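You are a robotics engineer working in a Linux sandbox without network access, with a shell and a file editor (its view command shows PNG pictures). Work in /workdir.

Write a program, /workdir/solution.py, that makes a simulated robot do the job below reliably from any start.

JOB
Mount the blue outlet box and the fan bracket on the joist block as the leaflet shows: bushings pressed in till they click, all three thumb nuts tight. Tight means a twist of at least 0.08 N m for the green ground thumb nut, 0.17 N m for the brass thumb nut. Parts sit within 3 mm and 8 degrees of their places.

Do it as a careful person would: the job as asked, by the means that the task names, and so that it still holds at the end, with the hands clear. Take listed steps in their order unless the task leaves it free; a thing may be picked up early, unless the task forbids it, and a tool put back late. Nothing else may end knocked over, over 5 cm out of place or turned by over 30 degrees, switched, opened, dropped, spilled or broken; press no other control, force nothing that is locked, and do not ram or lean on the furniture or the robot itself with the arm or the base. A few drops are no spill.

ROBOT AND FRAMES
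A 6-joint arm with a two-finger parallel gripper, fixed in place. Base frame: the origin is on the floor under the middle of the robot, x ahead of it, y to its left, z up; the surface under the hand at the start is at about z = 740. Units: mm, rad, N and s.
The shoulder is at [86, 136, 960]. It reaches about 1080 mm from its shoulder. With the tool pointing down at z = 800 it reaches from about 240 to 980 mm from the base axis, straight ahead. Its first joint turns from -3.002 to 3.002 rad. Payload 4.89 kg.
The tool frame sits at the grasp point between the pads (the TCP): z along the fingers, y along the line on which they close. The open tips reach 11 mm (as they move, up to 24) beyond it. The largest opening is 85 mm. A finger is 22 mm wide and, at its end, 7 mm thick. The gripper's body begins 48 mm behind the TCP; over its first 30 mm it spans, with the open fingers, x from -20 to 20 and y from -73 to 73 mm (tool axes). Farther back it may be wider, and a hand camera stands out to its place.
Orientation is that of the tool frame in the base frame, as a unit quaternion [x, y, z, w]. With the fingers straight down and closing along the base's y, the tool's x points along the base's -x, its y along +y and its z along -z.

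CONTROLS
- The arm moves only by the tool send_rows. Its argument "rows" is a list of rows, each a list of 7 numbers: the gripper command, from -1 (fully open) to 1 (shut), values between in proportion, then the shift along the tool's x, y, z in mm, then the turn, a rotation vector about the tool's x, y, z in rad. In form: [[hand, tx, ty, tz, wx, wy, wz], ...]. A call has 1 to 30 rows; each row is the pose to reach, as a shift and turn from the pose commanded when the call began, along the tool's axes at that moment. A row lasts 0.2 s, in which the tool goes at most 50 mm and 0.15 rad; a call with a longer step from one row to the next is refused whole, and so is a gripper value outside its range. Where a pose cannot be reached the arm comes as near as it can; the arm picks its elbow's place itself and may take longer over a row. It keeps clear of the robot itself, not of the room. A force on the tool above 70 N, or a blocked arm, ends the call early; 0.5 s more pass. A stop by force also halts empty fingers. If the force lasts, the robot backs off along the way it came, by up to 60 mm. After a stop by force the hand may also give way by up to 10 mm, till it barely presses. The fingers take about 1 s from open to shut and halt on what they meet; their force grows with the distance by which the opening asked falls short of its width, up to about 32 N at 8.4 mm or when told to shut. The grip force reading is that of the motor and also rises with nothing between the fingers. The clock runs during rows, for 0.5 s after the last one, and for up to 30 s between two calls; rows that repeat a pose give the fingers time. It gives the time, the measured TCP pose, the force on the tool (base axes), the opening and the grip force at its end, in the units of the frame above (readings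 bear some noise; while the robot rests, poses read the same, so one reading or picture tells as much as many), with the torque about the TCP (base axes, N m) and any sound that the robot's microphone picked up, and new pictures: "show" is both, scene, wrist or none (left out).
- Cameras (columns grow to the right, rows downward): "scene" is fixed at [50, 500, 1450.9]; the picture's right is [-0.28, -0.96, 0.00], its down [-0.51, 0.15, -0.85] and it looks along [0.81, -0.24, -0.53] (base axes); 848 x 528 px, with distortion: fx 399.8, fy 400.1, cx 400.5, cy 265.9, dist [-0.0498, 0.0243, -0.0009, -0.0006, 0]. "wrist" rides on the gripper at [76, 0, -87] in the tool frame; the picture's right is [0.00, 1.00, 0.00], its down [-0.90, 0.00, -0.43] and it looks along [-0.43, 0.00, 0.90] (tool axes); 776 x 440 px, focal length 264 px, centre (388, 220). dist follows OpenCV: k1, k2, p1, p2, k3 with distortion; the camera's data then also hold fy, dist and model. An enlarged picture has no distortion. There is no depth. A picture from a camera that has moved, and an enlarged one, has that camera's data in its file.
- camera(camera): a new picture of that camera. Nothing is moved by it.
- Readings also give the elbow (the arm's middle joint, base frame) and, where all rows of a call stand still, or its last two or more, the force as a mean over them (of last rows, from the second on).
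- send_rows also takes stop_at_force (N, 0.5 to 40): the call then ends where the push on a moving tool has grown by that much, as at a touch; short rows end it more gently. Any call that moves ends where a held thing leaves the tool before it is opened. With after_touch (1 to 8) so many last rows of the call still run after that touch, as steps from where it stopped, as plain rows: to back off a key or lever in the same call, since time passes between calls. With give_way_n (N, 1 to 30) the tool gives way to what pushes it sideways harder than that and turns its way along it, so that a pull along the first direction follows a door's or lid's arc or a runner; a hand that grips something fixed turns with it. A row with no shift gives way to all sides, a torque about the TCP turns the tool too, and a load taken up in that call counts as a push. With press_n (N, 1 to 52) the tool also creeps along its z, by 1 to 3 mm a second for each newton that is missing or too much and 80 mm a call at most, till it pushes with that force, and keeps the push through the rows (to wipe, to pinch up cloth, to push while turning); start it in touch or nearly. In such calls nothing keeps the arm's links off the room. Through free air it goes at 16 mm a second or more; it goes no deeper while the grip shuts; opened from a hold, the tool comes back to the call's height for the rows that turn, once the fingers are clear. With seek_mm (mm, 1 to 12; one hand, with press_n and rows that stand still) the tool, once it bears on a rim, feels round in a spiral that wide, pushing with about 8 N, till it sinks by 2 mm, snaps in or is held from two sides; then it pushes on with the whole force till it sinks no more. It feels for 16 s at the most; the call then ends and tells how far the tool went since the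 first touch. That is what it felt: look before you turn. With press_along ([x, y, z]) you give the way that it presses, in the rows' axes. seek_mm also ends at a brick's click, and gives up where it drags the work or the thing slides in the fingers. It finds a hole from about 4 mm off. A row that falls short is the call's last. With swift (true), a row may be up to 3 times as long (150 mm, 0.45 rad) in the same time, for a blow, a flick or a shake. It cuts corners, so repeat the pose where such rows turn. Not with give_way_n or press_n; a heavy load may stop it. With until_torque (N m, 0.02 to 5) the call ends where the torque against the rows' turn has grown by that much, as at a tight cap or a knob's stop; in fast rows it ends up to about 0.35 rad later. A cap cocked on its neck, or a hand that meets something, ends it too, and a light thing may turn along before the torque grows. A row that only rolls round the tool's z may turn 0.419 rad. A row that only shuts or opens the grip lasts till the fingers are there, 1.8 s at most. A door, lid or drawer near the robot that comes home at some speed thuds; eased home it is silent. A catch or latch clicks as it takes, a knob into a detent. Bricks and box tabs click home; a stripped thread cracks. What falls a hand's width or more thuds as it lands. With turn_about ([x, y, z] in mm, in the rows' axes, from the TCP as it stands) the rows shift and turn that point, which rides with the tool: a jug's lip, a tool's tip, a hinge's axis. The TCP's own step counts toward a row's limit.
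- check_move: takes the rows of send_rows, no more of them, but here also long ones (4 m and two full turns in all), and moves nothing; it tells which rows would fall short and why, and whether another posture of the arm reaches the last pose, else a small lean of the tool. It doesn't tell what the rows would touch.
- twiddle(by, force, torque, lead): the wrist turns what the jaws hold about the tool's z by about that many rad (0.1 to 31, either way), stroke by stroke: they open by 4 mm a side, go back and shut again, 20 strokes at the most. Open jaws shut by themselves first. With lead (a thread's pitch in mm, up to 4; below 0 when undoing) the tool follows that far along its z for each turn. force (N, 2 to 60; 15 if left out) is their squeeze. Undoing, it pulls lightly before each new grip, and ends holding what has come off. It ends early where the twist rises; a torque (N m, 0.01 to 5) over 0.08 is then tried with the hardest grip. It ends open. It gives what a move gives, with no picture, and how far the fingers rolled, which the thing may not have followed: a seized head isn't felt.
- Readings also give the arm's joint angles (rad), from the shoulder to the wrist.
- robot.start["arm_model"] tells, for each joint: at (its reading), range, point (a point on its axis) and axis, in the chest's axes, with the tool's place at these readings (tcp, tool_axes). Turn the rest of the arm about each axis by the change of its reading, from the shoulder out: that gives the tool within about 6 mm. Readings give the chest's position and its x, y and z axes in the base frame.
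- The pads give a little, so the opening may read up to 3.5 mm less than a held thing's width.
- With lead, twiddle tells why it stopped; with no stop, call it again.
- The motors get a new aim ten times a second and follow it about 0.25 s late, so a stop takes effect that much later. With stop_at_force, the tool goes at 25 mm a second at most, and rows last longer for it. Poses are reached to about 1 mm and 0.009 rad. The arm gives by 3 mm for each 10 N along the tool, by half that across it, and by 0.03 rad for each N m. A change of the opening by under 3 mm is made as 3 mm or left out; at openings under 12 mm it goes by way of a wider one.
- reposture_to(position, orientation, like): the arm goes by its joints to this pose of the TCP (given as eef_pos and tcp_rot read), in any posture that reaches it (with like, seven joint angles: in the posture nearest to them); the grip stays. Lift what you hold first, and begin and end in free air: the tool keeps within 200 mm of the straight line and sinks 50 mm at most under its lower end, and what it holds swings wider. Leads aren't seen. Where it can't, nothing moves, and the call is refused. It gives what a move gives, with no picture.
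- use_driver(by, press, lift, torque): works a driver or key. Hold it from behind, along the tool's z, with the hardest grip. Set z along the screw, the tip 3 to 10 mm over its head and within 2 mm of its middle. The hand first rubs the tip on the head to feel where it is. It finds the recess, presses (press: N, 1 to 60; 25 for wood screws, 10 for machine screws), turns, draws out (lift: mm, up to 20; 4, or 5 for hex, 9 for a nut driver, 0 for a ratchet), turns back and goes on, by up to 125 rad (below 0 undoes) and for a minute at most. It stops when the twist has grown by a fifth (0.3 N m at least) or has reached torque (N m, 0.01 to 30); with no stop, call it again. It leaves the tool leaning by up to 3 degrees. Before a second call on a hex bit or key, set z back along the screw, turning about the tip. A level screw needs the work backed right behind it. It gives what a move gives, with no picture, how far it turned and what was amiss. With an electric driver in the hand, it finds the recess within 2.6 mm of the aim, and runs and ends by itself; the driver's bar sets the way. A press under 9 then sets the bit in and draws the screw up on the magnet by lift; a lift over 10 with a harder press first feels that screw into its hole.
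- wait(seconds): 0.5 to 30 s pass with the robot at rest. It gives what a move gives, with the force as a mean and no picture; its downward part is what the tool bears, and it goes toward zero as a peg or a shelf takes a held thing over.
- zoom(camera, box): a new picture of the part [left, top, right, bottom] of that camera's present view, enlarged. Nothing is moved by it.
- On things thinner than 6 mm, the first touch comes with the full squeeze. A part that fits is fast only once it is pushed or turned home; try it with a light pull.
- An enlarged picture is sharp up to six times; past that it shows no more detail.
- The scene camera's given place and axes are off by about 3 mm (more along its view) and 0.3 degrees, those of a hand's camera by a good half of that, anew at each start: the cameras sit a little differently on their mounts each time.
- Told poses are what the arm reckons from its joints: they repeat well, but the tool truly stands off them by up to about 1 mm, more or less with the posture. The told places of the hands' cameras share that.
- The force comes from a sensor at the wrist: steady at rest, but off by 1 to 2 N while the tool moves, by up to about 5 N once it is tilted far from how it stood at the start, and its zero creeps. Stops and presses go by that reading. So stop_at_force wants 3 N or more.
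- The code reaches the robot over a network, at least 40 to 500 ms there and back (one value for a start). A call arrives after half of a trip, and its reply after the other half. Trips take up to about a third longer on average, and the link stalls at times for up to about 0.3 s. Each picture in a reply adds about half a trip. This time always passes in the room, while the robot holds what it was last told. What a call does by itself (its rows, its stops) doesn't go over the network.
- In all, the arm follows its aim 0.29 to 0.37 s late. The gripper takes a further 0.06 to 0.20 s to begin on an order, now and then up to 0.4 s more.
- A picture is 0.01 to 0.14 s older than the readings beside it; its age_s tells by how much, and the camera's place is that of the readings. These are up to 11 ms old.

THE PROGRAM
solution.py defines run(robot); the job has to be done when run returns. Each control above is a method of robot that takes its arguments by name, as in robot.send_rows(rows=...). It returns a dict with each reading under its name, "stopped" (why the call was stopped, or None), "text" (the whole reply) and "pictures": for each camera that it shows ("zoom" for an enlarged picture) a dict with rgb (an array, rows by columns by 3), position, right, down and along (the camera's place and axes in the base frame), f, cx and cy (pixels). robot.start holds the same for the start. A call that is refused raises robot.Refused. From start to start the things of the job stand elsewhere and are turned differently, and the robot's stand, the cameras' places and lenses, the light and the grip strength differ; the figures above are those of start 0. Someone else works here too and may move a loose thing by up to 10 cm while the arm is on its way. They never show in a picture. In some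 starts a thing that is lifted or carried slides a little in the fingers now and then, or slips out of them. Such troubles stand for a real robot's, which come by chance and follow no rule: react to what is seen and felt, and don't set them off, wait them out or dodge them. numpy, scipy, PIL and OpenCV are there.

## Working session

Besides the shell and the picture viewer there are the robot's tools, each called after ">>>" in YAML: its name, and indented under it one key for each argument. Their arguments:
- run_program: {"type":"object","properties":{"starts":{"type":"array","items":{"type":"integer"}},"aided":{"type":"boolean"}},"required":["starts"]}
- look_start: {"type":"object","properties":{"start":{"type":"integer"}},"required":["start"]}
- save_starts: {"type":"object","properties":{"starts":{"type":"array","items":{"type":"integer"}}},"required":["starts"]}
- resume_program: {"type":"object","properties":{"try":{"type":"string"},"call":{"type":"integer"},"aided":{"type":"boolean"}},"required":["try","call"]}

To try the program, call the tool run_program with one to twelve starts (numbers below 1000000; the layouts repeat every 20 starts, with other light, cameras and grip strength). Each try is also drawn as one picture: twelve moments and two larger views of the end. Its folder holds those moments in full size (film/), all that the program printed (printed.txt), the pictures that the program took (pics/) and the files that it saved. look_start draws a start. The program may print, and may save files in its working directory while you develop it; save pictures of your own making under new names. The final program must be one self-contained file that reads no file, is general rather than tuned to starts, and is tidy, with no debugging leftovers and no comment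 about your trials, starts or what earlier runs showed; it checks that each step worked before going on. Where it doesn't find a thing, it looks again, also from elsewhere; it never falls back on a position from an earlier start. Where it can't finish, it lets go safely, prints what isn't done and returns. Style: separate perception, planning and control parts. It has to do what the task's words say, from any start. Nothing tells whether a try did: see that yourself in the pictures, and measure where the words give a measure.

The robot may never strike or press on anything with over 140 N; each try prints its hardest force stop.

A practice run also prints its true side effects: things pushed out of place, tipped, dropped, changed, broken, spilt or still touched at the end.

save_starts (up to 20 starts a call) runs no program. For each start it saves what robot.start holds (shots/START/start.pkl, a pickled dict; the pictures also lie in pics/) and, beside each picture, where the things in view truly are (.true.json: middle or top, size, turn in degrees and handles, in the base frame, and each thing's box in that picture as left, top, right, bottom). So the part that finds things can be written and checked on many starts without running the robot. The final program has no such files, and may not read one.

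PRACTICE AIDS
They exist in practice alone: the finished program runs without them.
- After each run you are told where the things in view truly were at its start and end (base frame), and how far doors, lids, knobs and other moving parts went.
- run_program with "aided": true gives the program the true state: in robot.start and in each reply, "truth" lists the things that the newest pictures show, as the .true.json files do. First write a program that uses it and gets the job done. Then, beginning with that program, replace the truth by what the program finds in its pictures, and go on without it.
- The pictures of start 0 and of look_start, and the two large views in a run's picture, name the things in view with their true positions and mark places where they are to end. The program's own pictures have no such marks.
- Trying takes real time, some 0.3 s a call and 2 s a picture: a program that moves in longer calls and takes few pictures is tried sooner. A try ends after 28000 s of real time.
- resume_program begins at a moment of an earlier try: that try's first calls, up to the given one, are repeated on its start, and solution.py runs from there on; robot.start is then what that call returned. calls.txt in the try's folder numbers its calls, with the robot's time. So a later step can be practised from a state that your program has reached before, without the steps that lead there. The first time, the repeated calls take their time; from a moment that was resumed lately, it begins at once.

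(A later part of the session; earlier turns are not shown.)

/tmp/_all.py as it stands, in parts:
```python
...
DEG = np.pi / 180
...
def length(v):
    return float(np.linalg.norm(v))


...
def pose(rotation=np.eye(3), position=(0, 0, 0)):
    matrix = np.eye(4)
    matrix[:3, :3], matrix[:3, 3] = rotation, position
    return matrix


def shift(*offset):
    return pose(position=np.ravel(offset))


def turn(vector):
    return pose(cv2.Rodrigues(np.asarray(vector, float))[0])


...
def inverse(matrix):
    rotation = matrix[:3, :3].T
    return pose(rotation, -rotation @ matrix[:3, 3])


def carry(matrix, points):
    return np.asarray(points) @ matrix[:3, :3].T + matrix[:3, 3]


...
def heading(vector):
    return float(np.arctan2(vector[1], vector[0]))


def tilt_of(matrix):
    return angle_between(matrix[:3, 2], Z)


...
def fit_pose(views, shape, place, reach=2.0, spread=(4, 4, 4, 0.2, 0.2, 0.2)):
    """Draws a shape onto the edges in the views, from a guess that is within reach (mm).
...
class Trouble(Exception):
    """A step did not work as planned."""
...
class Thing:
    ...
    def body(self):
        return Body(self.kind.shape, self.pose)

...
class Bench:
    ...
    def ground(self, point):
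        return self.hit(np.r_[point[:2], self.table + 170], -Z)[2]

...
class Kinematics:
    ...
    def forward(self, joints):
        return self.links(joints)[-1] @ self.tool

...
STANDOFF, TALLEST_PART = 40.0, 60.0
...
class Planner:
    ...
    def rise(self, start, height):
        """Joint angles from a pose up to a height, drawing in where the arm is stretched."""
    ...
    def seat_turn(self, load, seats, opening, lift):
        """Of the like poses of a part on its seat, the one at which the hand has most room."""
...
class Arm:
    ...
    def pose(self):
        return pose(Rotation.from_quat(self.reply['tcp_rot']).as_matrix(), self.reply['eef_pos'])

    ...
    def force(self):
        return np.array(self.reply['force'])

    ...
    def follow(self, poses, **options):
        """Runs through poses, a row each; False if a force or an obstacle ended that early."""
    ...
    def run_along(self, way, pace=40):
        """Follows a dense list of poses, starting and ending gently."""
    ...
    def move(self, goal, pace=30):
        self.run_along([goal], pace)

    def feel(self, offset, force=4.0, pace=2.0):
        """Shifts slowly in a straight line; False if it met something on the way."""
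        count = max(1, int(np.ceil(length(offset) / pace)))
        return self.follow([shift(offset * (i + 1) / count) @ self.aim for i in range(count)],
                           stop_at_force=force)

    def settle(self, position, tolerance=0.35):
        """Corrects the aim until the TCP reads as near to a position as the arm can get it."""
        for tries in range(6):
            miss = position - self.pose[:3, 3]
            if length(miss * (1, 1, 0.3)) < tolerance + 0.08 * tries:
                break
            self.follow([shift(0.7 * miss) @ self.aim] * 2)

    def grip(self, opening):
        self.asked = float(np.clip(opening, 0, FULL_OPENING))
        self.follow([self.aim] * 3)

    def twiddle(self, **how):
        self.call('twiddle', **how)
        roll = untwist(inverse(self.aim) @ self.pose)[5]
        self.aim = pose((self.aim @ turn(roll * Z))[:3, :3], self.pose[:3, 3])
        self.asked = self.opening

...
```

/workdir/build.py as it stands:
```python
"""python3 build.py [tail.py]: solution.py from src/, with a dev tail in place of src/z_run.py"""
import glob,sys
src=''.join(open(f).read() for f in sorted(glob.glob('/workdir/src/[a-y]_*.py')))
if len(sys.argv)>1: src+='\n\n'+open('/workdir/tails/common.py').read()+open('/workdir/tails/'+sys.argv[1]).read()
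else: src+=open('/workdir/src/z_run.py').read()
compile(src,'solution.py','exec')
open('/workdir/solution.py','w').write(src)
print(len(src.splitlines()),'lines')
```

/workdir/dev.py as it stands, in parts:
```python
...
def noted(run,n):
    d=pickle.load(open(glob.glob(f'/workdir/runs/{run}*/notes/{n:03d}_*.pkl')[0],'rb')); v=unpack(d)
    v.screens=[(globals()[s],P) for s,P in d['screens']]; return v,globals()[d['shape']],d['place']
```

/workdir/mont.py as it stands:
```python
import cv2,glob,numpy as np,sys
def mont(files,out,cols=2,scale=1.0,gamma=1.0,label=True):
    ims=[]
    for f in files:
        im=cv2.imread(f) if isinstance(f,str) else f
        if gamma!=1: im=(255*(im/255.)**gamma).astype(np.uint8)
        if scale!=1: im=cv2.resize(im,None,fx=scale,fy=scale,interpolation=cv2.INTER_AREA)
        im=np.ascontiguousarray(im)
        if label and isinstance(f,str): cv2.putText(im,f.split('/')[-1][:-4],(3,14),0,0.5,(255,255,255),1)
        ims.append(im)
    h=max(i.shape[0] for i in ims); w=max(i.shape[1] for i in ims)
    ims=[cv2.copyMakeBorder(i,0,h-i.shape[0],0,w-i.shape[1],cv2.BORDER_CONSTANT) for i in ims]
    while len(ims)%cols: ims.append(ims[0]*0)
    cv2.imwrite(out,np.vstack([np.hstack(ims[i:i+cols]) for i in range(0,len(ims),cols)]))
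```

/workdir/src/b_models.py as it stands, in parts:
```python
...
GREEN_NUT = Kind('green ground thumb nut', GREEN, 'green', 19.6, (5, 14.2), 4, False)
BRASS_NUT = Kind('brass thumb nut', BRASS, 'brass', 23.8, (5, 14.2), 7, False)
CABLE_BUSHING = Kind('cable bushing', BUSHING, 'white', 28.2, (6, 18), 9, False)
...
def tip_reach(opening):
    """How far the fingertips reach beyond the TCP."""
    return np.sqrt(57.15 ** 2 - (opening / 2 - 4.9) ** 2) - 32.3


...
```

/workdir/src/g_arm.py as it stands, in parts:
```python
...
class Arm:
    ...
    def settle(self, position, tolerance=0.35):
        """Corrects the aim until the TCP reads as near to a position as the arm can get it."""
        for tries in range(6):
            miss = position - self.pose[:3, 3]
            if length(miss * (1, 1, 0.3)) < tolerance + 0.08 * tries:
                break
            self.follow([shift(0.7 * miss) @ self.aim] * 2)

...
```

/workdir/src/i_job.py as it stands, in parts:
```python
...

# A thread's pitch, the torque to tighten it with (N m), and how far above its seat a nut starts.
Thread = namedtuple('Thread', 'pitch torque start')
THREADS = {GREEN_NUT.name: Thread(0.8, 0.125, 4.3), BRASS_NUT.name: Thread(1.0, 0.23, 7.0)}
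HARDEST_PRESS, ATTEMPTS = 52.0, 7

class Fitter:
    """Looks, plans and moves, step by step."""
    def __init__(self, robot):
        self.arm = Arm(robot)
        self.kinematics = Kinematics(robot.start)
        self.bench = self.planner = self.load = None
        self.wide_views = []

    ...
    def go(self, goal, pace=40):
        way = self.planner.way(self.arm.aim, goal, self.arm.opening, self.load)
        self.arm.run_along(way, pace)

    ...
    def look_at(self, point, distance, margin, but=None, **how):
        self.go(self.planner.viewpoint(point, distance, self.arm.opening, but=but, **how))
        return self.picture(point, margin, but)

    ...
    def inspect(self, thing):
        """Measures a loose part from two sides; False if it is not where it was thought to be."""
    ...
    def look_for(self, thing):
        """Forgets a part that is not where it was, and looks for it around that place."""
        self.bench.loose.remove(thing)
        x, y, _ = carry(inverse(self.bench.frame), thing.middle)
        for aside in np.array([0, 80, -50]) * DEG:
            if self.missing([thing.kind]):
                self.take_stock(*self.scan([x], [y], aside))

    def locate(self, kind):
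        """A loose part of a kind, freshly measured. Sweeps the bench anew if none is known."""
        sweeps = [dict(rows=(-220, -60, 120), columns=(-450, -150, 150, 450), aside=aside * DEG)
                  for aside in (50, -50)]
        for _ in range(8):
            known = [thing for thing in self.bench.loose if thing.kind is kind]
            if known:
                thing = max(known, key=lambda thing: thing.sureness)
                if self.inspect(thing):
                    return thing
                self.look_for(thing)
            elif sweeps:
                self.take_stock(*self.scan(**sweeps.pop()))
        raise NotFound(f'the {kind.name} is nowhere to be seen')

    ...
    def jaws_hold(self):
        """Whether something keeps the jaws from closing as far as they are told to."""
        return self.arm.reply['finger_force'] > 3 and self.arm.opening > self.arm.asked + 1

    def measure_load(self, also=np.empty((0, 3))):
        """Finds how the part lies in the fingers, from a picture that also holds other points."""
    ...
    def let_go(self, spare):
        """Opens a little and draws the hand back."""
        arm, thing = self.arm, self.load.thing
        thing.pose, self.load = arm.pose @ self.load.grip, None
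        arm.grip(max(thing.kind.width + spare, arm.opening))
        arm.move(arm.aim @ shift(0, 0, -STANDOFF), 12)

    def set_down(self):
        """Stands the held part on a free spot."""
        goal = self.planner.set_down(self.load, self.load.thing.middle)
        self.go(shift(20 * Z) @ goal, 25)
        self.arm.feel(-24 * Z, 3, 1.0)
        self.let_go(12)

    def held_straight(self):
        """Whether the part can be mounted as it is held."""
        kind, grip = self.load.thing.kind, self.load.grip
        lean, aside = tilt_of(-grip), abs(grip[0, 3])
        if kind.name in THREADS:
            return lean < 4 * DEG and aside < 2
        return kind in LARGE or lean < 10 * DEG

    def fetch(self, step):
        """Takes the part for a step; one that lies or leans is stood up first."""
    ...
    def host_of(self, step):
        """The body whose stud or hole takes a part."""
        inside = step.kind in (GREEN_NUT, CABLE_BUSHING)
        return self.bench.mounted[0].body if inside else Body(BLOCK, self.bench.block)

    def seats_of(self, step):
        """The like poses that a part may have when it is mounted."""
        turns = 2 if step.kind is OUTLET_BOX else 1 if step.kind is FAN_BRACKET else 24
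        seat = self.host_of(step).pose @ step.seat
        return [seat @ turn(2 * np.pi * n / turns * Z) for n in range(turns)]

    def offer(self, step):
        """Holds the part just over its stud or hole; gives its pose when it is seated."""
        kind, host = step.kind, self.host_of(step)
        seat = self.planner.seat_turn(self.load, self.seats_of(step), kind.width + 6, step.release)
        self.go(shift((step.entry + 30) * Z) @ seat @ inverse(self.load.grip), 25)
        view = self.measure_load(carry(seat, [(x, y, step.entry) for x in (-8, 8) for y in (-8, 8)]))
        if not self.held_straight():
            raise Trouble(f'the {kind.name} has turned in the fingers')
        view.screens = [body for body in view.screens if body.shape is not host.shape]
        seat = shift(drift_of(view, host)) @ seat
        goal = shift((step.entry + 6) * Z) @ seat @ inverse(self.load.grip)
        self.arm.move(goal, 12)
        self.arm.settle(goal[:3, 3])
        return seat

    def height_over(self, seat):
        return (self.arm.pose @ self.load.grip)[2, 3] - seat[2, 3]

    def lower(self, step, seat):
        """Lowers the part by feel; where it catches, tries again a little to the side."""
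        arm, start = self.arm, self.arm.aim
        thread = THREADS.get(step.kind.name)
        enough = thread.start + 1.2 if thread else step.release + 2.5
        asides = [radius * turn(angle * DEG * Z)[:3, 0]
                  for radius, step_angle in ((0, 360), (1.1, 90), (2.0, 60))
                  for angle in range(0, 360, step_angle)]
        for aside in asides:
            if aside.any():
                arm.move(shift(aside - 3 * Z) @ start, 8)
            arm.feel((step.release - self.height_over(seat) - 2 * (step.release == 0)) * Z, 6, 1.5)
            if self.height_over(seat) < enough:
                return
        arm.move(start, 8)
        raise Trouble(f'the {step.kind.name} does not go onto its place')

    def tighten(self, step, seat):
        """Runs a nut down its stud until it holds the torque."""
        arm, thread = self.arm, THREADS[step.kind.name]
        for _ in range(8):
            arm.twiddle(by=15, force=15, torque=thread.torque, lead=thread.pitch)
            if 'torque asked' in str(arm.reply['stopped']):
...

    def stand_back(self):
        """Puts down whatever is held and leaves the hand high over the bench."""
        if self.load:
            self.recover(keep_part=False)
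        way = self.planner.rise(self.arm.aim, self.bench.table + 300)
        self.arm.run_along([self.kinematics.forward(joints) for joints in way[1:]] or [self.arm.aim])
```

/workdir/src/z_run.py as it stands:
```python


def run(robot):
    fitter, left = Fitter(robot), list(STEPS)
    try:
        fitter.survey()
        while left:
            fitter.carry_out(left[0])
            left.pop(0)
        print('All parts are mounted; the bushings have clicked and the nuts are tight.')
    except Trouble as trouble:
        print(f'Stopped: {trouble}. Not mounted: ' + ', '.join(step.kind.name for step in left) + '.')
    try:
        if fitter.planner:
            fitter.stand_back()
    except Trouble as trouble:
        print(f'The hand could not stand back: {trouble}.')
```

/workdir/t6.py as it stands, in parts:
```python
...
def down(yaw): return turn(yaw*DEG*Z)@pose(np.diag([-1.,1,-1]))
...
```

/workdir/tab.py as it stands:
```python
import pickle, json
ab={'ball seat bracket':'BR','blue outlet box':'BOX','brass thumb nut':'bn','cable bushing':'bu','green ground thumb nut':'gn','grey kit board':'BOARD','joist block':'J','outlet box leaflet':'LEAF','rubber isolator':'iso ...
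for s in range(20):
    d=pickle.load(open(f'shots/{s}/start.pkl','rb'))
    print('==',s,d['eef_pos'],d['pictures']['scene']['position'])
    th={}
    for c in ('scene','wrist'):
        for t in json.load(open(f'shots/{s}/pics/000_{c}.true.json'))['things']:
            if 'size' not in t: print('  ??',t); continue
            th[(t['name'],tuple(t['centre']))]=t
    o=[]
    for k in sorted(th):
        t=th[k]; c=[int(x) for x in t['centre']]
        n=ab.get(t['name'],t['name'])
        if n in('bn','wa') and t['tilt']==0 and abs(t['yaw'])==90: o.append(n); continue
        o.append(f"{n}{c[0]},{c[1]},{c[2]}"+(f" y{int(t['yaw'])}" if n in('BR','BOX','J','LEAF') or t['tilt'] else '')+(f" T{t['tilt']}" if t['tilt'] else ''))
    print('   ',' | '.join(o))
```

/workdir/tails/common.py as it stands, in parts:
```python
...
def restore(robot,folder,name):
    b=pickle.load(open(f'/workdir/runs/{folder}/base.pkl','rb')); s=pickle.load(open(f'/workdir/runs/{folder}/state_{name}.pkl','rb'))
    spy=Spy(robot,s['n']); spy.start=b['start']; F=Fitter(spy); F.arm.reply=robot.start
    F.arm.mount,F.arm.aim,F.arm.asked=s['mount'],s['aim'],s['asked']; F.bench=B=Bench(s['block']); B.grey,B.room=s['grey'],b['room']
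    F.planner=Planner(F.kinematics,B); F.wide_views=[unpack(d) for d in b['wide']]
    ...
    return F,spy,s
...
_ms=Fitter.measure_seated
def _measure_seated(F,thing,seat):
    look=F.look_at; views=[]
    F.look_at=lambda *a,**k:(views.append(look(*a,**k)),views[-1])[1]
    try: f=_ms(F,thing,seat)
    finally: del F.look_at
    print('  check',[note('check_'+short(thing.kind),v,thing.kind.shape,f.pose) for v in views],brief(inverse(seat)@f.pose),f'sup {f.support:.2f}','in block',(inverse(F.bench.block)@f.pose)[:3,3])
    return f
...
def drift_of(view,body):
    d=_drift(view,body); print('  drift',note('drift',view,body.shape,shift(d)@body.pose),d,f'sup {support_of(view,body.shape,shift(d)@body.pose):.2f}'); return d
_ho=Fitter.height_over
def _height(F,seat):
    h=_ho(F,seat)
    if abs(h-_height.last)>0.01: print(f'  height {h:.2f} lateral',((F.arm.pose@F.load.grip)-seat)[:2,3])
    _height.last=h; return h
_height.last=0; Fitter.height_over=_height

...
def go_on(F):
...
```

```bash
cd /workdir && python3 tab.py | cut -c1-260 | head -60; grep -n "inspect.*spacer\|cand steel" runs/017_start45/printed.txt runs/017_start44/printed.txt runs/017_start49/printed.txt | cut -c1-220 | head -50
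```

```text
== 0 [559.8, 42.5, 1099.8] [  50.   500.  1450.9]
    BR760,-517,772 y15 T6 | BOX507,129,767 y61 T6 | bn | bn | bu723,-190,758 | bu776,118,749 | gn640,178,748 | J598,-240,803 y-90 | iso411,-477,744 | iso667,-656,744 | sp522,-51,767 | sp789,45,758 | wa | wa
== 1 [625.3, 37.2, 1083.0] [ 400.   650.  1450.9]
    BR721,-540,771 y154 T5 | BOX618,-28,768 y-90 | bn | bn | bu455,171,749 | bu551,85,758 | gn481,-22,756 | BOARD573,-240,751 | J548,-240,803 y-90 | LEAF820,-241,873 y-92 | iso646,-155,753 | iso682,-324,753 | sp379,-321,758 | sp745,32,758 | wa | wa
== 2 [590.2, 79.0, 1086.8] [ 220.   650.  1450.9]
    BR651,-425,774 y-90 | BOX618,22,768 y-90 | bn | bn | bu604,159,758 | bu697,179,752 y-38 T37 | gn460,-46,756 | BOARD573,-190,751 | J548,-190,803 y-90 | LEAF832,-165,873 y-93 | iso355,-257,744 | iso622,-530,753 | sp547,-59,767 | sp726,76,758 | wa | wa
== 3 [275.5, -514.6, 1051.5] [ 400.   500.  1290.9]
    BR681,-503,774 y-60 | BOX618,22,768 y-90 | bn | bn | bu494,199,749 | bu755,228,749 | gn528,11,756 | iso391,-362,744 | iso534,-375,753 | sp464,-51,767 | sp544,221,758 | wa | wa
== 4 [553.2, -183.6, 1066.0] [ 220.  -500.  1290.9]
    BR701,-425,774 y-90 | BOX703,64,768 y92 | bn | bn | bu533,206,749 | bu764,237,749 | gn595,187,749 y177 T90 | BOARD623,-190,751 | J598,-190,803 y-90 | LEAF907,-209,873 y-93 | iso702,-312,753 | iso735,-95,753 | sp482,-269,747 y-93 T90 | sp568,106,767 | wa | 
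== 5 [537.2, 158.5, 1031.7] [  50.   650.  1450.9]
  ?? {'name': 'teal t-shirt', 'centre': [430.0, 480.0, 762.0], 'corners': [[319.0, 462.0, 755.0], [433.0, 385.0, 756.0], [536.0, 511.0, 750.0], [374.0, 596.0, 745.0]], 'top_z': 805.0, 'own_corners': [[379.0, 457.0, 743.0], [434.0, 486.0, 742.0], [462.0, 418.0,
  ?? {'name': 'teal t-shirt', 'centre': [430.0, 480.0, 762.0], 'corners': [[319.0, 462.0, 755.0], [433.0, 385.0, 756.0], [536.0, 511.0, 750.0], [374.0, 596.0, 745.0]], 'top_z': 805.0, 'own_corners': [[379.0, 457.0, 743.0], [434.0, 486.0, 742.0], [462.0, 418.0,
    BR651,-425,774 y-90 | BOX618,22,768 y-90 | bn | bn | bu498,63,758 | bu685,130,758 | gn360,9,748 | J548,-190,803 y-90 | iso357,-365,744 | iso494,-561,750 y2 T90 | sp583,194,747 y-179 T90 | sp673,244,758 | wa | wa
== 6 [446.7, -302.6, 1005.9] [ 220.   650.  1290.9]
    BR751,-425,774 y-90 | BOX716,230,764 y-3 T4 | bn | bn | bu456,143,749 | bu539,79,754 y78 T90 | gn612,-25,756 | BOARD673,-190,751 | J648,-190,803 y-90 | iso547,-189,750 y179 T36 | iso715,-51,753 | sp763,-37,767 | sp926,99,758 | wa | wa
== 7 [558.7, -48.9, 1083.8] [ 220.  -500.  1450.9]
    BR701,-537,773 y39 T8 | BOX585,181,764 y-29 T4 | bn | bn | bu485,-99,758 | bu632,64,758 | gn341,-33,748 | BOARD573,-240,751 | J548,-240,803 y-90 | LEAF833,-207,873 y-96 | iso401,-358,744 | iso486,-429,753 | sp454,-214,767 | sp721,125,758 | wa | wa
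== 8 [235.3, -583.8, 1030.7] [ 400.  -500.  1450.9]
    BR668,-578,774 y77 | BOX618,-128,768 y-90 | bn | bn | bu519,-65,758 | bu556,104,749 | gn435,-216,748 | iso640,-739,744 | iso715,-263,744 | sp482,-492,767 | sp722,-145,758 | wa | wa
== 9 [543.1, -213.2, 1004.3] [ 220.  -500.  1290.9]
    BR326,-302,765 y-127 | BOX841,-174,768 y-135 | bn412,-462,756 | bn455,-504,756 | bu701,-98,758 | bu1007,16,749 | gn856,-283,748 | BOARD660,-292,751 | J642,-274,803 y-135 | LEAF826,-516,873 y-140 | iso380,-616,744 | iso460,-207,744 | sp580,-164,747 y48 T90 
== 10 [395.7, 176.1, 1103.4] [  50.   650.  1450.9]
    BR652,-538,774 y-98 | BOX643,1,768 y80 | bn | bn | bu594,161,758 | bu663,181,750 y168 T9 | gn653,-107,756 | iso353,-275,744 | iso706,-333,744 | sp455,-47,767 | sp660,118,767 | wa | wa
== 11 [351.4, 366.9, 1085.4] [  50.   500.  1290.9]
    BR655,337,774 y-45 | BOX315,629,768 y-45 | bn603,200,756 | bn646,243,756 | bu178,684,758 | bu331,797,749 | gn177,559,756 | BOARD433,448,751 | J416,430,803 y-45 | iso470,594,749 y156 T27 | iso644,169,753 | sp143,601,767 | sp164,469,758 | wa557,246,759 | wa6
== 12 [439.5, -165.2, 1083.7] [ 220.  -500.  1450.9]
    BR626,-659,772 y6 T13 | BOX618,-78,768 y-90 | bn | bn | bu470,60,758 | bu479,-97,758 | gn558,50,756 | BOARD573,-290,751 | J548,-290,803 y-90 | iso350,-604,744 | iso513,-626,753 | sp610,116,758 | sp661,-332,767 | wa | wa
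== 13 [328.8, -278.5, 1012.2] [ 220.   500.  1290.9]
    BR715,-590,772 y-144 T6 | BOX632,-79,768 y-131 | bn | bn | bu373,-46,749 | bu508,37,758 | gn381,-114,748 | BOARD573,-290,751 | J548,-290,803 y-90 | iso418,-407,744 | iso478,-638,753 | sp502,-108,767 | sp768,-50,758 | wa | wa
== 14 [580.2, 116.7, 1083.3] [  50.   500.  1450.9]
    BR685,-512,774 y171 | BOX624,-16,768 y-175 | bn | bn | bu471,80,758 | bu679,116,758 | gn560,99,756 | iso440,-264,744 | iso460,-479,753 | sp437,-204,758 | sp506,182,758 | wa | wa
== 15 [367.6, -397.7, 1071.4] [ 400.   500.  1290.9]
    BR725,-424,771 y169 T5 | BOX785,181,759 y147 | bn | bn | bu436,212,754 y90 T90 | bu560,100,758 | gn619,26,756 | J548,-140,803 y-90 | iso481,-334,753 | iso698,-258,751 y124 T42 | sp436,-124,758 | sp663,18,767 | wa | wa
== 16 [207.9, -443.8, 1077.0] [ 400.   650.  1450.9]
    BR693,-539,774 y9 | BOX618,-28,768 y-90 | bn | bn | bu650,157,749 | bu788,71,749 | gn682,61,756 | iso480,-467,753 | iso661,-288,753 | sp461,49,767 | sp469,-67,767 | wa | wa
== 17 [330.0, -326.7, 1030.7] [ 400.   650.  1290.9]
    BR522,-614,772 y-10 T11 | BOX618,-28,768 y-90 | bn | bn | bu435,-29,754 y90 T90 | bu712,212,749 | gn509,162,748 | BOARD573,-240,751 | J548,-240,803 y-90 | iso698,-343,751 y5 T43 | iso700,-555,750 y-37 T34 | sp536,-82,767 | sp832,9,758 | wa | wa
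== 18 [557.4, -221.2, 1031.5] [ 220.   500.  1450.9]
    BR701,-525,774 y-90 | BOX686,-29,768 y99 | bn | bn | bu518,-51,758 | bu664,103,749 | gn812,-26,748 | BOARD623,-290,751 | J598,-290,803 y-90 | LEAF902,-285,873 y-92 | iso526,-662,750 y-177 T90 | iso582,-471,753 | sp581,-7,767 | sp798,51,758 | wa | wa
== 19 [624.4, 51.6, 1094.2] [ 400.   650.  1450.9]
    BR730,-606,774 y107 | BOX748,63,768 y61 T6 | bn | bn | bu573,-84,758 | bu594,-32,758 | gn554,-129,756 | iso456,-441,744 | iso756,-485,744 | sp435,-39,758 | sp570,150,758 | wa | wa
runs/017_start45/printed.txt:10:  cand steel spacer [673. 244. 758.] T0 0.81
runs/017_start45/printed.txt:16:  cand steel spacer [579. 194. 747.] T90 0.71
runs/017_start45/printed.txt:19:  cand steel spacer [ 470. -658.  747.] T90 0.44
runs/017_start45/printed.txt:20:  cand steel spacer [ 800. -613.  747.] T90 0.40
runs/017_start45/printed.txt:23:  cand steel spacer [ 743. -700.  747.] T90 0.34
runs/017_start45/printed.txt:24:  cand steel spacer [573.  93. 756.] T90 0.33
runs/017_start45/printed.txt:25:  cand steel spacer [ 543. -622.  747.] T90 0.32
runs/017_start45/printed.txt:26:  cand steel spacer [ 528. -709.  747.] T90 0.31
runs/017_start45/printed.txt:27:  inspect [5, 6] steel spacer [578.6 191.8 752.9] [578.41 209.19 748.35] T75.3 Y-120.5 sure 0.25 hover 1.3 guesses [76, 75]
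runs/017_start45/printed.txt:29:  inspect [9, 10] steel spacer [ 465.7 -643.3  744.9] [ 465.83 -625.37  743.82] T86.4 Y-78.2 sure 0.17 hover -3.4 guesses [90, 90]
runs/017_start45/printed.txt:30:  inspect [11, 12] steel spacer [ 791.9 -622.9  748.2] [ 792.14 -604.86  747.87] T88.8 Y-88.3 sure 0.22 hover 0.6 guesses [0, 89]
runs/017_start45/printed.txt:31:  inspect [13, 14] steel spacer [ 744.9 -713.2  746.9] [ 746.08 -695.34  745.1 ] T84.2 Y-90.2 sure 0.31 hover -2.1 guesses [90, 90]
runs/017_start45/printed.txt:32:  inspect [15, 16] steel spacer [575.   90.4 750.8] [586.88 103.89 749.59] T86.1 Y-130.5 sure 0.00 hover -4.2 guesses [90, 72]
runs/017_start45/printed.txt:33:  inspect [17, 18] steel spacer [ 529.5 -634.8  748.9] [ 529.17 -616.88  747.26] T84.8 Y-95.4 sure 0.02 hover 0.0 guesses [90, 90]
runs/017_start45/printed.txt:34:  inspect [19, 20] steel spacer [ 532.3 -714.4  747.2] [ 544.69 -701.36  747.16] T89.9 Y-135.2 sure 0.01 hover -0.1 guesses [90, 90]
runs/017_start45/printed.txt:89:  inspect [51, 52] steel spacer [673.2 243.8 758.3] [673.19 243.78 740.27] T0.0 Y12.5 sure 0.86 hover 0.0 guesses [0, 0]
runs/017_start45/printed.txt:100:  cand steel spacer [ 524. -858.  747.] T90 0.70
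runs/017_start45/printed.txt:101:  cand steel spacer [582. 195. 747.] T90 0.62
runs/017_start45/printed.txt:102:  cand steel spacer [ 527. -611.  747.] T90 0.50
runs/017_start45/printed.txt:103:  cand steel spacer [ 466. -810.  747.] T90 0.45
runs/017_start45/printed.txt:104:  cand steel spacer [716. -28. 747.] T90 0.43
runs/017_start45/printed.txt:105:  cand steel spacer [ 467. -652.  747.] T90 0.39
runs/017_start45/printed.txt:106:  cand steel spacer [ 545. -622.  747.] T90 0.38
runs/017_start45/printed.txt:107:  cand steel spacer [171. -49. 747.] T90 0.38
runs/017_start45/printed.txt:108:  cand steel spacer [170. 132. 747.] T90 0.37
runs/017_start45/printed.txt:109:  cand steel spacer [ 800. -613.  747.] T90 0.37
runs/017_start45/printed.txt:110:  cand steel spacer [ 170. -109.  747.] T90 0.35
runs/017_start45/printed.txt:111:  cand steel spacer [ 759. -289.  747.] T90 0.34
runs/017_start45/printed.txt:112:  cand steel spacer [ 170. -147.  747.] T90 0.33
runs/017_start45/printed.txt:113:  inspect [58, 59] steel spacer [ 521.9 -846.8  746.9] [ 539.9  -846.96  746.56] T88.7 Y179.2 sure 0.01 hover -0.7 guesses [0, 90]
runs/017_start45/printed.txt:114:  inspect [60, 61] steel spacer [578.6 193.7 747.7] [578.69 211.68 747.7 ] T89.8 Y-8.3 sure 0.36 hover 0.5 guesses [90, 75]
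runs/017_start45/printed.txt:115:  inspect [62, 63] steel spacer [ 534.7 -613.9  747.2] [ 530.16 -631.27  747.04] T89.3 Y109.1 sure 0.28 hover -0.2 guesses [90, 90]
runs/017_start45/printed.txt:116:  inspect [64, 65] steel spacer [ 464.2 -800.5  748. ] [ 465.23 -782.63  745.97] T83.4 Y-91.9 sure 0.48 hover -1.2 guesses [90, 90]
runs/017_start45/printed.txt:117:  inspect [66, 67] steel spacer [ 467.8 -783.3  746.7] [ 467.93 -765.37  745.26] T85.3 Y-95.9 sure 0.19 hover -2.0 guesses [90, 90]
runs/017_start45/printed.txt:119:  cand steel spacer [ 463. -765.  747.] T90 0.62
runs/017_start45/printed.txt:120:  cand steel spacer [ 525. -664.  747.] T90 0.41
runs/017_start45/printed.txt:121:  cand steel spacer [ 473. -650.  747.] T90 0.40
runs/017_start45/printed.txt:122:  inspect [68, 69] steel spacer [ 464.2 -782.5  747.1] [ 466.04 -764.96  743.45] T78.2 Y-111.3 sure 0.47 hover -3.6 guesses [90, 90]
runs/017_start45/printed.txt:123:  inspect [70, 71] steel spacer [ 465.7 -783.   745.4] [ 467.47 -765.28  743.11] T82.7 Y-96.3 sure 0.00 hover -4.1 guesses [90, 90]
runs/017_start45/printed.txt:125:  cand steel spacer [ 466. -800.  747.] T90 0.52
runs/017_start45/printed.txt:126:  cand steel spacer [ 549. -647.  747.] T90 0.49
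runs/017_start45/printed.txt:127:  cand steel spacer [ 549. -613.  747.] T90 0.46
runs/017_start45/printed.txt:128:  cand steel spacer [ 549. -758.  747.] T90 0.43
runs/017_start45/printed.txt:129:  cand steel spacer [ 466. -746.  747.] T90 0.37
runs/017_start45/printed.txt:130:  cand steel spacer [ 548. -837.  747.] T90 0.33
runs/017_start45/printed.txt:131:  inspect [72, 73] steel spacer [ 462.6 -799.6  751.1] [ 464.02 -781.91  748.39] T81.3 Y-101.1 sure 0.50 hover 1.2 guesses [90, 90]
runs/017_start45/printed.txt:132:  inspect [74, 75] steel spacer [ 464.9 -800.5  746.3] [ 466.22 -782.73  743.85] T82.0 Y-49.6 sure 0.11 hover -3.3 guesses [0, 90]
runs/017_start45/printed.txt:134:  cand steel spacer [ 465. -783.  747.] T90 0.57
runs/017_start45/printed.txt:135:  cand steel spacer [ 549. -757.  747.] T90 0.45
runs/017_start45/printed.txt:136:  cand steel spacer [ 549. -645.  747.] T90 0.43
```

```bash
cd /workdir && cp -r src src_v1 && python3 - <<'EOF'
import re
p='src/i_job.py'; s=open(p).read()
s=s.replace('''# A thread's pitch, the torque to tighten it with (N m), and how far above its seat a nut starts.
Thread = namedtuple('Thread', 'pitch torque start')
THREADS = {GREEN_NUT.name: Thread(0.8, 0.125, 4.3), BRASS_NUT.name: Thread(1.0, 0.23, 7.0)}
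''','''# pitch and torque (N m) to tighten it with; start: how far above its seat the nut meets the thread;
# tips: how far above the seat the fingertips stay while they turn it.
Thread = namedtuple('Thread', 'pitch torque start tips')
THREADS = {GREEN_NUT.name: Thread(0.8, 0.125, 4.3, 4.0), BRASS_NUT.name: Thread(1.0, 0.23, 7.0, 7.3)}

# A part that has been brought to its place, its pose once it is home, and the hand's rotation.
Placed = namedtuple('Placed', 'thing seat hand')
''')
s=s.replace("self.bench = self.planner = self.load = None","self.bench = self.planner = self.load = self.placed = None")
s=s.replace('''                thing = max(known, key=lambda thing: thing.sureness)
                if self.inspect(thing):
                    return thing
                self.look_for(thing)
''','''                if self.inspect(known[-1]):
                    return known[-1]
                self.look_for(known[-1])
''')
a=s.index('    def offer(self, step):'); b=s.index('    def stand_back(self):')
s=s[:a]+'''    def offer(self, step):
        """Holds the part just over its stud or hole."""
        kind, host = step.kind, self.host_of(step)
        seat = self.planner.seat_turn(self.load, self.seats_of(step), kind.width + 6, step.release)
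        hand = seat @ inverse(self.load.grip)
        self.placed = Placed(self.load.thing, seat, hand[:3, :3])
        self.go(shift((step.entry + 30) * Z) @ hand, 25)
        view = self.measure_load(carry(seat, [(x, y, step.entry) for x in (-8, 8) for y in (-8, 8)]))
        if not self.held_straight():
            raise Trouble(f'the {kind.name} has turned in the fingers')
        view.screens = [body for body in view.screens if body.shape is not host.shape]
        seat = shift(drift_of(view, host)) @ seat
        self.placed = self.placed._replace(seat=seat)
        goal = shift((step.entry + 6) * Z) @ seat @ inverse(self.load.grip)
        self.arm.move(goal, 12)
        self.arm.settle(goal[:3, 3])

    def height_over_seat(self):
        return (self.arm.pose @ self.load.grip)[2, 3] - self.placed.seat[2, 3]

    def lower(self, step):
        """Lowers the part by feel; where it catches, tries again a little to the side."""
        arm, start = self.arm, self.arm.aim
        thread = THREADS.get(step.kind.name)
        enough = thread.start + 1.2 if thread else step.release + 2.5
        asides = [radius * turn(angle * DEG * Z)[:3, 0]
                  for radius, step_angle in ((0, 360), (1.1, 90), (2.0, 60))
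                  for angle in range(0, 360, step_angle)]
        for aside in asides:
            if aside.any():
                arm.move(shift(aside - 3 * Z) @ start, 8)
            arm.feel((step.release - self.height_over_seat() - 2 * (step.release == 0)) * Z, 6, 1.5)
            if self.height_over_seat() < enough:
                return
        arm.move(start, 8)
        raise Trouble(f'the {step.kind.name} does not go onto its place')

    def place(self, step):
        """Puts the held part on its stud or into its hole; a nut is given its first turns."""
        self.offer(step)
        self.arm.sounds = ''
        self.lower(step)
        thread = THREADS.get(step.kind.name)
        if thread:
            self.arm.twiddle(by=12, force=15, torque=thread.torque, lead=thread.pitch)
        self.let_go(6)

    def reach_over(self, height, opening):
        """Brings the fingertips to a height over the seat, the last stretch straight down."""
        _, seat, hand = self.placed
        goal = pose(hand, carry(seat, (height + tip_reach(opening)) * Z))
        self.arm.grip(opening)
        self.go(shift(25 * Z) @ goal, 25)
        self.arm.settle(goal[:3, 3] + 25 * Z, 0.5)
        if not self.arm.feel(-25 * Z, 6):
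            raise Trouble('the fingers met something on their way down')

    def tighten(self, step):
        """Runs a nut down its stud until it holds the torque."""
        arm, thread, opening = self.arm, THREADS[step.kind.name], step.kind.width + 10
        self.reach_over(thread.tips + 1, opening)
        position = carry(self.placed.seat, (thread.tips + tip_reach(step.kind.width)) * Z)
        for _ in range(5):
            arm.grip(opening)
            arm.settle(position, 0.5)
            arm.twiddle(by=15, force=15, torque=thread.torque, lead=thread.pitch / 4)
            outcome = str(arm.reply['stopped'])
            if 'torque asked' in outcome or 'nothing' in outcome:
                break
        arm.grip(opening)
        arm.move(shift(STANDOFF * Z) @ arm.aim, 12)
        if 'torque asked' not in outcome:
            raise Trouble(f'the {step.kind.name} is not tight')

    def press_home(self):
        """Presses on a bushing's flange with the fingertips until it clicks."""
        arm = self.arm
        self.reach_over(24, 13)
        above, idle = arm.aim, arm.force[2]
        arm.feel(-8 * Z, 4, 1.0)
        for _ in range(12):
            missing = HARDEST_PRESS - (arm.force[2] - idle)
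            if 'snap' in arm.sounds or missing < 2:
                break
            arm.follow([shift(-min(4, missing / 3) * Z) @ arm.aim] * 4)
        arm.move(shift(30 * Z) @ above, 8)
        if 'snap' not in arm.sounds:
            raise Trouble('the bushing has not clicked')

    def measure_seated(self, thing, seat, lifts=(0,)):
        """Fits a part on its seat, or so many mm above it, from two sides."""
        shape = thing.kind.shape
        views = [self.look_at(carry(seat, shape.middle), 160 + shape.radius, shape.radius + 12,
                              thing, facing=heading(seat[:3, 3]) + aside * DEG, slant=28 * DEG,
                              pitch=14 * DEG) for aside in (-40, 40)]
        fits = [fit_pose(views, shape, fit_pose(views, shape, shift(lift * Z) @ seat, 2.5).pose, 1.0)
                for lift in lifts]
        return max(fits, key=lambda fit: fit.merit)

    def check_placed(self, step):
        """Looks at the place; gives the placed part's pose there relative to its seat, or None."""
        thing, seat, _ = self.placed
        fit = self.measure_seated(thing, seat, np.arange(0, min(step.entry, 12), 3.0))
        miss = inverse(seat) @ fit.pose
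        if fit.support < 0.4 or length(miss[:2, 3]) > 5:
            return None
        thing.pose = fit.pose
        return miss

    def secure(self, step):
        """Makes the placed part fast and checks that it sits."""
        kind, thing = step.kind, self.placed.thing
        if kind.name in THREADS:
            self.tighten(step)
        elif kind is CABLE_BUSHING:
            self.press_home()
        miss = self.check_placed(step)
        if miss is None or length(miss[:3, 3]) > 2.8 or tilt_of(miss) > 6 * DEG:
            raise Trouble(f'the {kind.name} does not sit right')
        self.bench.loose.remove(thing)
        self.bench.mounted.append(thing)
        self.placed = None
        if kind is GREEN_NUT:
            box = self.bench.mounted[0]
            box.pose = self.measure_seated(box, box.pose).pose

    # ---- the whole of it

    def rise_to(self, height, pace):
        way = self.planner.rise(self.arm.aim, height)
        poses = [self.kinematics.forward(joints) for joints in way[1:]]
        self.arm.run_along(poses or [self.arm.aim], pace)

    def get_clear(self):
        """Lifts the hand after a mishap and notes where a lost part may have fallen."""
        arm = self.arm
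        arm.aim = arm.pose
        if self.load and not self.jaws_hold():
            thing = self.load.thing
            thing.pose, self.load = arm.pose @ self.load.grip, None
            thing.pose[2, 3] = self.bench.ground(thing.middle)
            arm.grip(thing.kind.width + 6)
        self.rise_to(arm.aim[2, 3] + 40, 12)

    def recover(self, step, keep_part):
        """Sorts things out after a mishap: a part is left in its place only if it lies well there."""
        self.get_clear()
        if self.load and not keep_part:
            self.set_down()
        elif self.placed and not self.load:
            miss = self.check_placed(step)
            if miss is not None:
                fastens = step.kind.name in THREADS or step.kind is CABLE_BUSHING
                highest = step.entry + 2 if fastens else 2.8
                if length(miss[:3, 3]) < highest and tilt_of(miss) < 6 * DEG * (1 + fastens):
                    return
        self.placed = None

    def carry_out(self, step):
        """Does one step, trying again after mishaps."""
        for attempt in range(ATTEMPTS):
            try:
                if attempt:
                    self.recover(step, keep_part=attempt % 3)
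                if not self.placed:
                    self.fetch(step)
                    self.place(step)
                return self.secure(step)
            except NotFound:
                raise
            except Trouble as trouble:
                print(f'Trying again: {trouble}.')
        raise Trouble(f'the {step.kind.name} could not be mounted')

    def stand_back(self):
        """Puts down whatever is held and leaves the hand high over the bench."""
        self.get_clear()
        if self.load:
            self.set_down()
        self.rise_to(self.bench.table + 300, 40)
'''
open(p,'w').write(s)
p='src/b_models.py'; s=open(p).read()
s=s.replace("BRASS, 'brass', 23.8, (5, 14.2), 7, False","BRASS, 'brass', 23.8, (5, 14.2), 5, False")
open(p,'w').write(s)
p='tails/common.py'; s=open(p).read()
s=s.replace("def _measure_seated(F,thing,seat):","def _measure_seated(F,thing,seat,*a):").replace("try: f=_ms(F,thing,seat)","try: f=_ms(F,thing,seat,*a)")
s=s.replace("_ho=Fitter.height_over\ndef _height(F,seat):\n    h=_ho(F,seat)","_ho=Fitter.height_over_seat\ndef _height(F):\n    h=_ho(F); seat=F.placed.seat").replace("Fitter.height_over=_height","Fitter.height_over_seat=_height")
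open(p,'w').write(s)
EOF
cat > tails/res.py <<'EOF'
def run(robot):
    F,spy,s=restore(robot,'017_start40','step11'); go_on(F)
EOF
grep -h "check \[" runs/017*/printed.txt | awk '{for(i=1;i<=NF;i++) if($i=="sup") print $(i+1)}' | sort -n | head -8 | tr '\n' ' '; python3 build.py res.py
```

```text
0.51 0.53 0.57 0.57 0.57 0.58 0.59 0.60 2035 lines
```

>>> resume_program:
  try: "runs/017_start40"
  call: 372

```text
start 40: the program ran to its end; ended at 1446 s after 41 calls; force stops 0; side effects: none; picture: runs/019_start40/film.png
truly, at the start (base frame, mm): blue outlet box middle [507.0, 129.0, 767.0], turned 61.0 degrees; steel spacer middle [789.0, 45.0, 758.0], turned 123.0 degrees; rubber isolator middle [668.0, -656.0, 744.0], turned -35.0 degrees; wide washer middle [628.0, -470.0, 759.0], turned -90.0 degrees; steel spacer middle [522.0, -51.0, 767.0], turned -66.0 degrees; rubber isolator middle [411.0, -477.0, 744.0], turned 60.0 degrees; wide washer middle [568.0, -470.0, 759.0], turned -90.0 degrees; ball seat bracket middle [760.0, -517.0, 772.0], turned 15.0 degrees; green ground thumb nut middle [640.0, 179.0, 748.0], turned 108.0 degrees; cable bushing middle [723.0, -190.0, 758.0], turned 106.0 degrees; brass thumb nut middle [628.0, -535.0, 756.0], turned 90.0 degrees; cable bushing middle [776.0, 119.0, 749.0], turned 58.0 degrees; brass thumb nut middle [568.0, -535.0, 756.0], turned 90.0 degrees; joist block middle [598.0, -240.0, 803.0], turned -90.0 degrees; grey kit board middle [623.0, -240.0, 751.0], turned -90.0 degrees
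truly, at the end (base frame, mm): blue outlet box middle [598.0, -240.0, 814.0], turned 91.0 degrees; steel spacer middle [556.0, -197.0, 816.0], turned 95.0 degrees; wide washer middle [556.0, -197.0, 847.0], turned -75.0 degrees; wide washer middle [640.0, -281.0, 847.0], turned -72.0 degrees; ball seat bracket middle [598.0, -240.0, 868.0], turned -45.0 degrees; green ground thumb nut middle [598.0, -240.0, 810.0], turned 73.0 degrees; cable bushing middle [571.0, -268.0, 801.0], turned 166.0 degrees; brass thumb nut middle [641.0, -281.0, 855.0], turned 84.0 degrees; cable bushing middle [626.0, -211.0, 801.0], turned 94.0 degrees; brass thumb nut middle [557.0, -197.0, 855.0], turned 99.0 degrees; joist block middle [599.0, -239.0, 803.0], turned -90.0 degrees; grey kit board middle [623.0, -240.0, 751.0], turned -90.0 degrees; outlet box leaflet middle [897.0, -213.0, 873.0], turned -87.0 degrees
===== 12 brass thumb nut real 1438s
  inspect [1, 2] brass thumb nut [ 568.1 -534.6  757.3] [ 568.05 -534.61  749.77] T0.0 Y0.0 sure 0.77 hover 0.6 guesses [0, 0]
  grasp lean 0 tilt 0 facing -40 open 35.8 at [ 568.05 -534.61  779.19]
  held 3 [ 0.51 -0.02 30.18] was [ 0.56 -0.   30.33] rot [-0.03 -0.13 -0.  ] sup 0.60 free [ 0.82 -0.06 29.7 ] [-0.17 -0.17  1.19] open 23.9
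  held 4 [ 0.56 -0.03 30.01] was [ 0.51 -0.02 30.18] rot [-0.03 -0.23 -0.  ] sup 0.52 free [ 1.09 -0.09 29.24] [-0.35 -0.29 -2.67] open 23.9
  drift 5 [0.27 0.73 0.  ] sup 0.78
  height 14.77 lateral [0.25 0.07]
   [391] send_rows {'stop_at_force': 6} 12 p [557.3, -197.3, 884.8] F [0.8, -1.1, -0.1] T [0.18, 0.13, 0.0] o 23.9 36.4 stopped in row 8: the force on the tool changed by as much as was asked; the commanded pose now lies on the ro
  height 6.67 lateral [ 0.15 -0.03]
   [392] twiddle {'by': 12, 'force': 15, 'torque': 0.23, 'lead': 1.0} 0 p [557.2, -197.3, 882.7] F [0.2, -0.8, -0.4] T [0.1, 0.02, 0.01] o 35.6 0.1 mean force: [0.17, -0.74, -0.49] | fingers rolled: 12.008 | strokes: 5
   [401] twiddle {'by': 15, 'force': 15, 'torque': 0.23, 'lead': 0.25} 0 p [556.6, -197.1, 877.8] F [-0.3, -0.8, -0.4] T [0.11, -0.05, 0.01] o 35.6 0.1 mean force: [0.02, -0.99, -0.5] | fingers rolled: 14.992 | strokes: 6
   [404] twiddle {'by': 15, 'force': 15, 'torque': 0.23, 'lead': 0.25} 0 p [556.3, -197.5, 879.4] F [0.0, -1.0, -0.5] T [0.13, -0.02, 0.02] o 35.6 0.1 mean force: [0.27, -1.15, -0.63] | fingers rolled: 10.751 | strokes: 6 | stopped: the twist at the wrist rose to the torque asked for
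  check [6, 7] [ 0.61 -0.35 -0.11] T1.0 Y-0.1 sup 0.58 in block [-41.23  42.24  52.89]
## saved step12 at call 411, pics 7, t=1440.2
ALL DONE
```

```bash
cd /workdir && sed -i 's/miss \* (1, 1, 0.3)/miss * (1, 1, 0.6)/' src/g_arm.py && python3 - <<'EOF'
exec(open('dev.py').read())
ims=[]
for run,ns in (('017_start45',(5,6,60,61)),):
    for n in ns:
        v,sh,pl=noted(run,n); im=(255*(v.rgb[:,:,::-1]/255.)**0.8).astype('u1'); cv2.imwrite(f'/tmp/a{n}.png',im); ims.append(f'/tmp/a{n}.png')
import re
for run in ('017_start44','017_start49'):
    for l in open(f'runs/{run}/printed.txt'):
        if 'inspect' in l and 'spacer' in l: print(run,l.strip())
mont(ims,'/tmp/m.png',2,0.9)
EOF
```

```text
017_start44 inspect [1, 2] steel spacer [ 734.1 -393.3  768.2] [ 735.73 -404.45  754.14] T38.7 Y84.0 sure 0.16 hover 0.2 guesses [39, 76]
017_start44 inspect [7, 8] steel spacer [568.2 106.  767.8] [568.21 105.98 749.78] T0.0 Y2.5 sure 0.75 hover 0.2 guesses [0, 0]
017_start44 inspect [9, 10] steel spacer [ 551.  -406.1  768.2] [ 561.23 -405.13  753.36] T34.6 Y-170.4 sure 0.09 hover -0.2 guesses [42, 33]
017_start44 inspect [11, 12] steel spacer [ 481.5 -269.6  747.5] [ 463.5  -268.5   747.34] T89.3 Y-19.7 sure 0.72 hover -0.2 guesses [90, 90]
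017_start44 inspect [46, 47] steel spacer [567.9 106.1 767. ] [567.89 106.13 749.04] T0.0 Y-0.1 sure 0.78 hover -0.5 guesses [0, 0]
017_start44 inspect [53, 54] steel spacer [ 481.8 -269.6  747.3] [ 463.78 -268.46  747.07] T89.4 Y17.7 sure 0.71 hover -0.5 guesses [90, 90]
017_start44 inspect [56, 57] steel spacer [ 406.9 -308.2  758.8] [ 406.83 -308.17  740.81] T0.0 Y4.4 sure 0.83 hover 0.2 guesses [0, 0]
017_start49 inspect [3, 4] steel spacer [ 583.7 -206.2  753.1] [ 570.81 -218.75  753.07] T89.9 Y133.7 sure 0.18 hover -2.5 guesses [90, 35]
017_start49 inspect [5, 6] steel spacer [ 807.1 -109.4  752.2] [ 795.32 -122.78  750.14] T83.3 Y36.5 sure 0.00 hover -4.3 guesses [90, 45]
017_start49 inspect [7, 8] steel spacer [ 553.6 -230.8  767.3] [ 560.26 -230.44  750.61] T21.8 Y-178.7 sure 0.12 hover -0.6 guesses [43, 22]
017_start49 inspect [9, 10] steel spacer [ 456.5 -410.2  756.2] [ 458.64 -392.31  756.03] T89.2 Y-88.9 sure 0.11 hover 0.4 guesses [90, 90]
017_start49 inspect [11, 12] steel spacer [ 272.6 -556.4  747.7] [ 260.34 -569.59  747.38] T89.0 Y46.3 sure 0.08 hover 0.7 guesses [90, 90]
017_start49 inspect [13, 14] steel spacer [ 308.8 -554.3  746.6] [ 323.24 -543.57  746.04] T88.2 Y-143.4 sure 0.19 hover -0.6 guesses [90, 90]
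017_start49 inspect [15, 16] steel spacer [ 866.7 -381.   748.6] [ 882.02 -371.52  747.44] T86.3 Y-146.0 sure 0.42 hover 0.8 guesses [90, 90]
017_start49 inspect [17, 18] steel spacer [ 657.4 -565.9  754.3] [ 646.87 -554.08  745.72] T61.4 Y-47.0 sure 0.04 hover -0.1 guesses [90, 90]
017_start49 inspect [19, 20] steel spacer [ 783.1 -156.5  767.8] [ 783.06 -156.53  749.79] T0.0 Y0.0 sure 0.00 hover 1.1 guesses [0, 90]
017_start49 inspect [21, 22] steel spacer [ 268.7 -624.1  754.8] [ 280.12 -637.63  751.64] T79.8 Y137.4 sure 0.00 hover 5.1 guesses [90, 90]
017_start49 inspect [23, 24] steel spacer [ 316.3 -582.8  746.6] [ 329.   -595.41  745.04] T85.1 Y134.9 sure 0.23 hover -1.6 guesses [90, 90]
017_start49 inspect [25, 26] steel spacer [ 505.1 -754.   743.7] [ 518.24 -741.72  742.66] T86.5 Y-134.2 sure 0.21 hover -4.0 guesses [90, 90]
017_start49 inspect [27, 28] steel spacer [ 417.6 -773.3  746.7] [ 408.82 -789.    746.  ] T87.8 Y87.1 sure 0.22 hover -0.6 guesses [90, 90]
017_start49 inspect [29, 30] steel spacer [ 292.1 -594.6  747.1] [ 305.26 -606.87  745.57] T84.9 Y122.4 sure 0.07 hover -1.0 guesses [90, 90]
017_start49 inspect [31, 32] steel spacer [ 577.2 -165.9  748. ] [ 563.84 -153.82  747.58] T88.6 Y-36.2 sure 0.30 hover 0.9 guesses [68, 90]
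017_start49 inspect [45, 46] steel spacer [784.3 -60.9 756.1] [785.04 -78.79 754.25] T84.0 Y92.6 sure 0.01 hover -1.3 guesses [90, 90]
017_start49 inspect [47, 48] steel spacer [ 914.4 -334.3  746.8] [ 900.9  -346.17  746.36] T88.5 Y42.7 sure 0.31 hover -0.3 guesses [90, 90]
017_start49 inspect [75, 76] steel spacer [1013.7  -69.9  757.1] [1013.73  -69.92  739.15] T0.0 Y0.5 sure 0.90 hover -0.5 guesses [0, 0]
017_start49 inspect [78, 79] steel spacer [720.6  16.8 757.6] [720.56  16.79 739.61] T0.0 Y10.2 sure 0.86 hover -0.0 guesses [0, 0]
017_start49 inspect [85, 86] steel spacer [ 146.6 -719.5  746. ] [ 133.59 -707.07  744.68] T85.9 Y-45.1 sure 0.09 hover -1.9 guesses [90, 90]
017_start49 inspect [87, 88] steel spacer [ 580.3 -163.9  746. ] [ 567.03 -151.74  745.86] T89.4 Y-115.8 sure 0.68 hover -0.8 guesses [90, 90]
017_start49 inspect [89, 90] steel spacer [ 580.  -163.6  746.7] [ 566.69 -151.5   746.67] T89.8 Y-5.1 sure 0.68 hover 0.0 guesses [68, 90]
017_start49 inspect [92, 93] steel spacer [536.7 -81.6 757.5] [536.64 -81.62 739.52] T0.0 Y8.7 sure 0.86 hover -0.1 guesses [0, 0]
```

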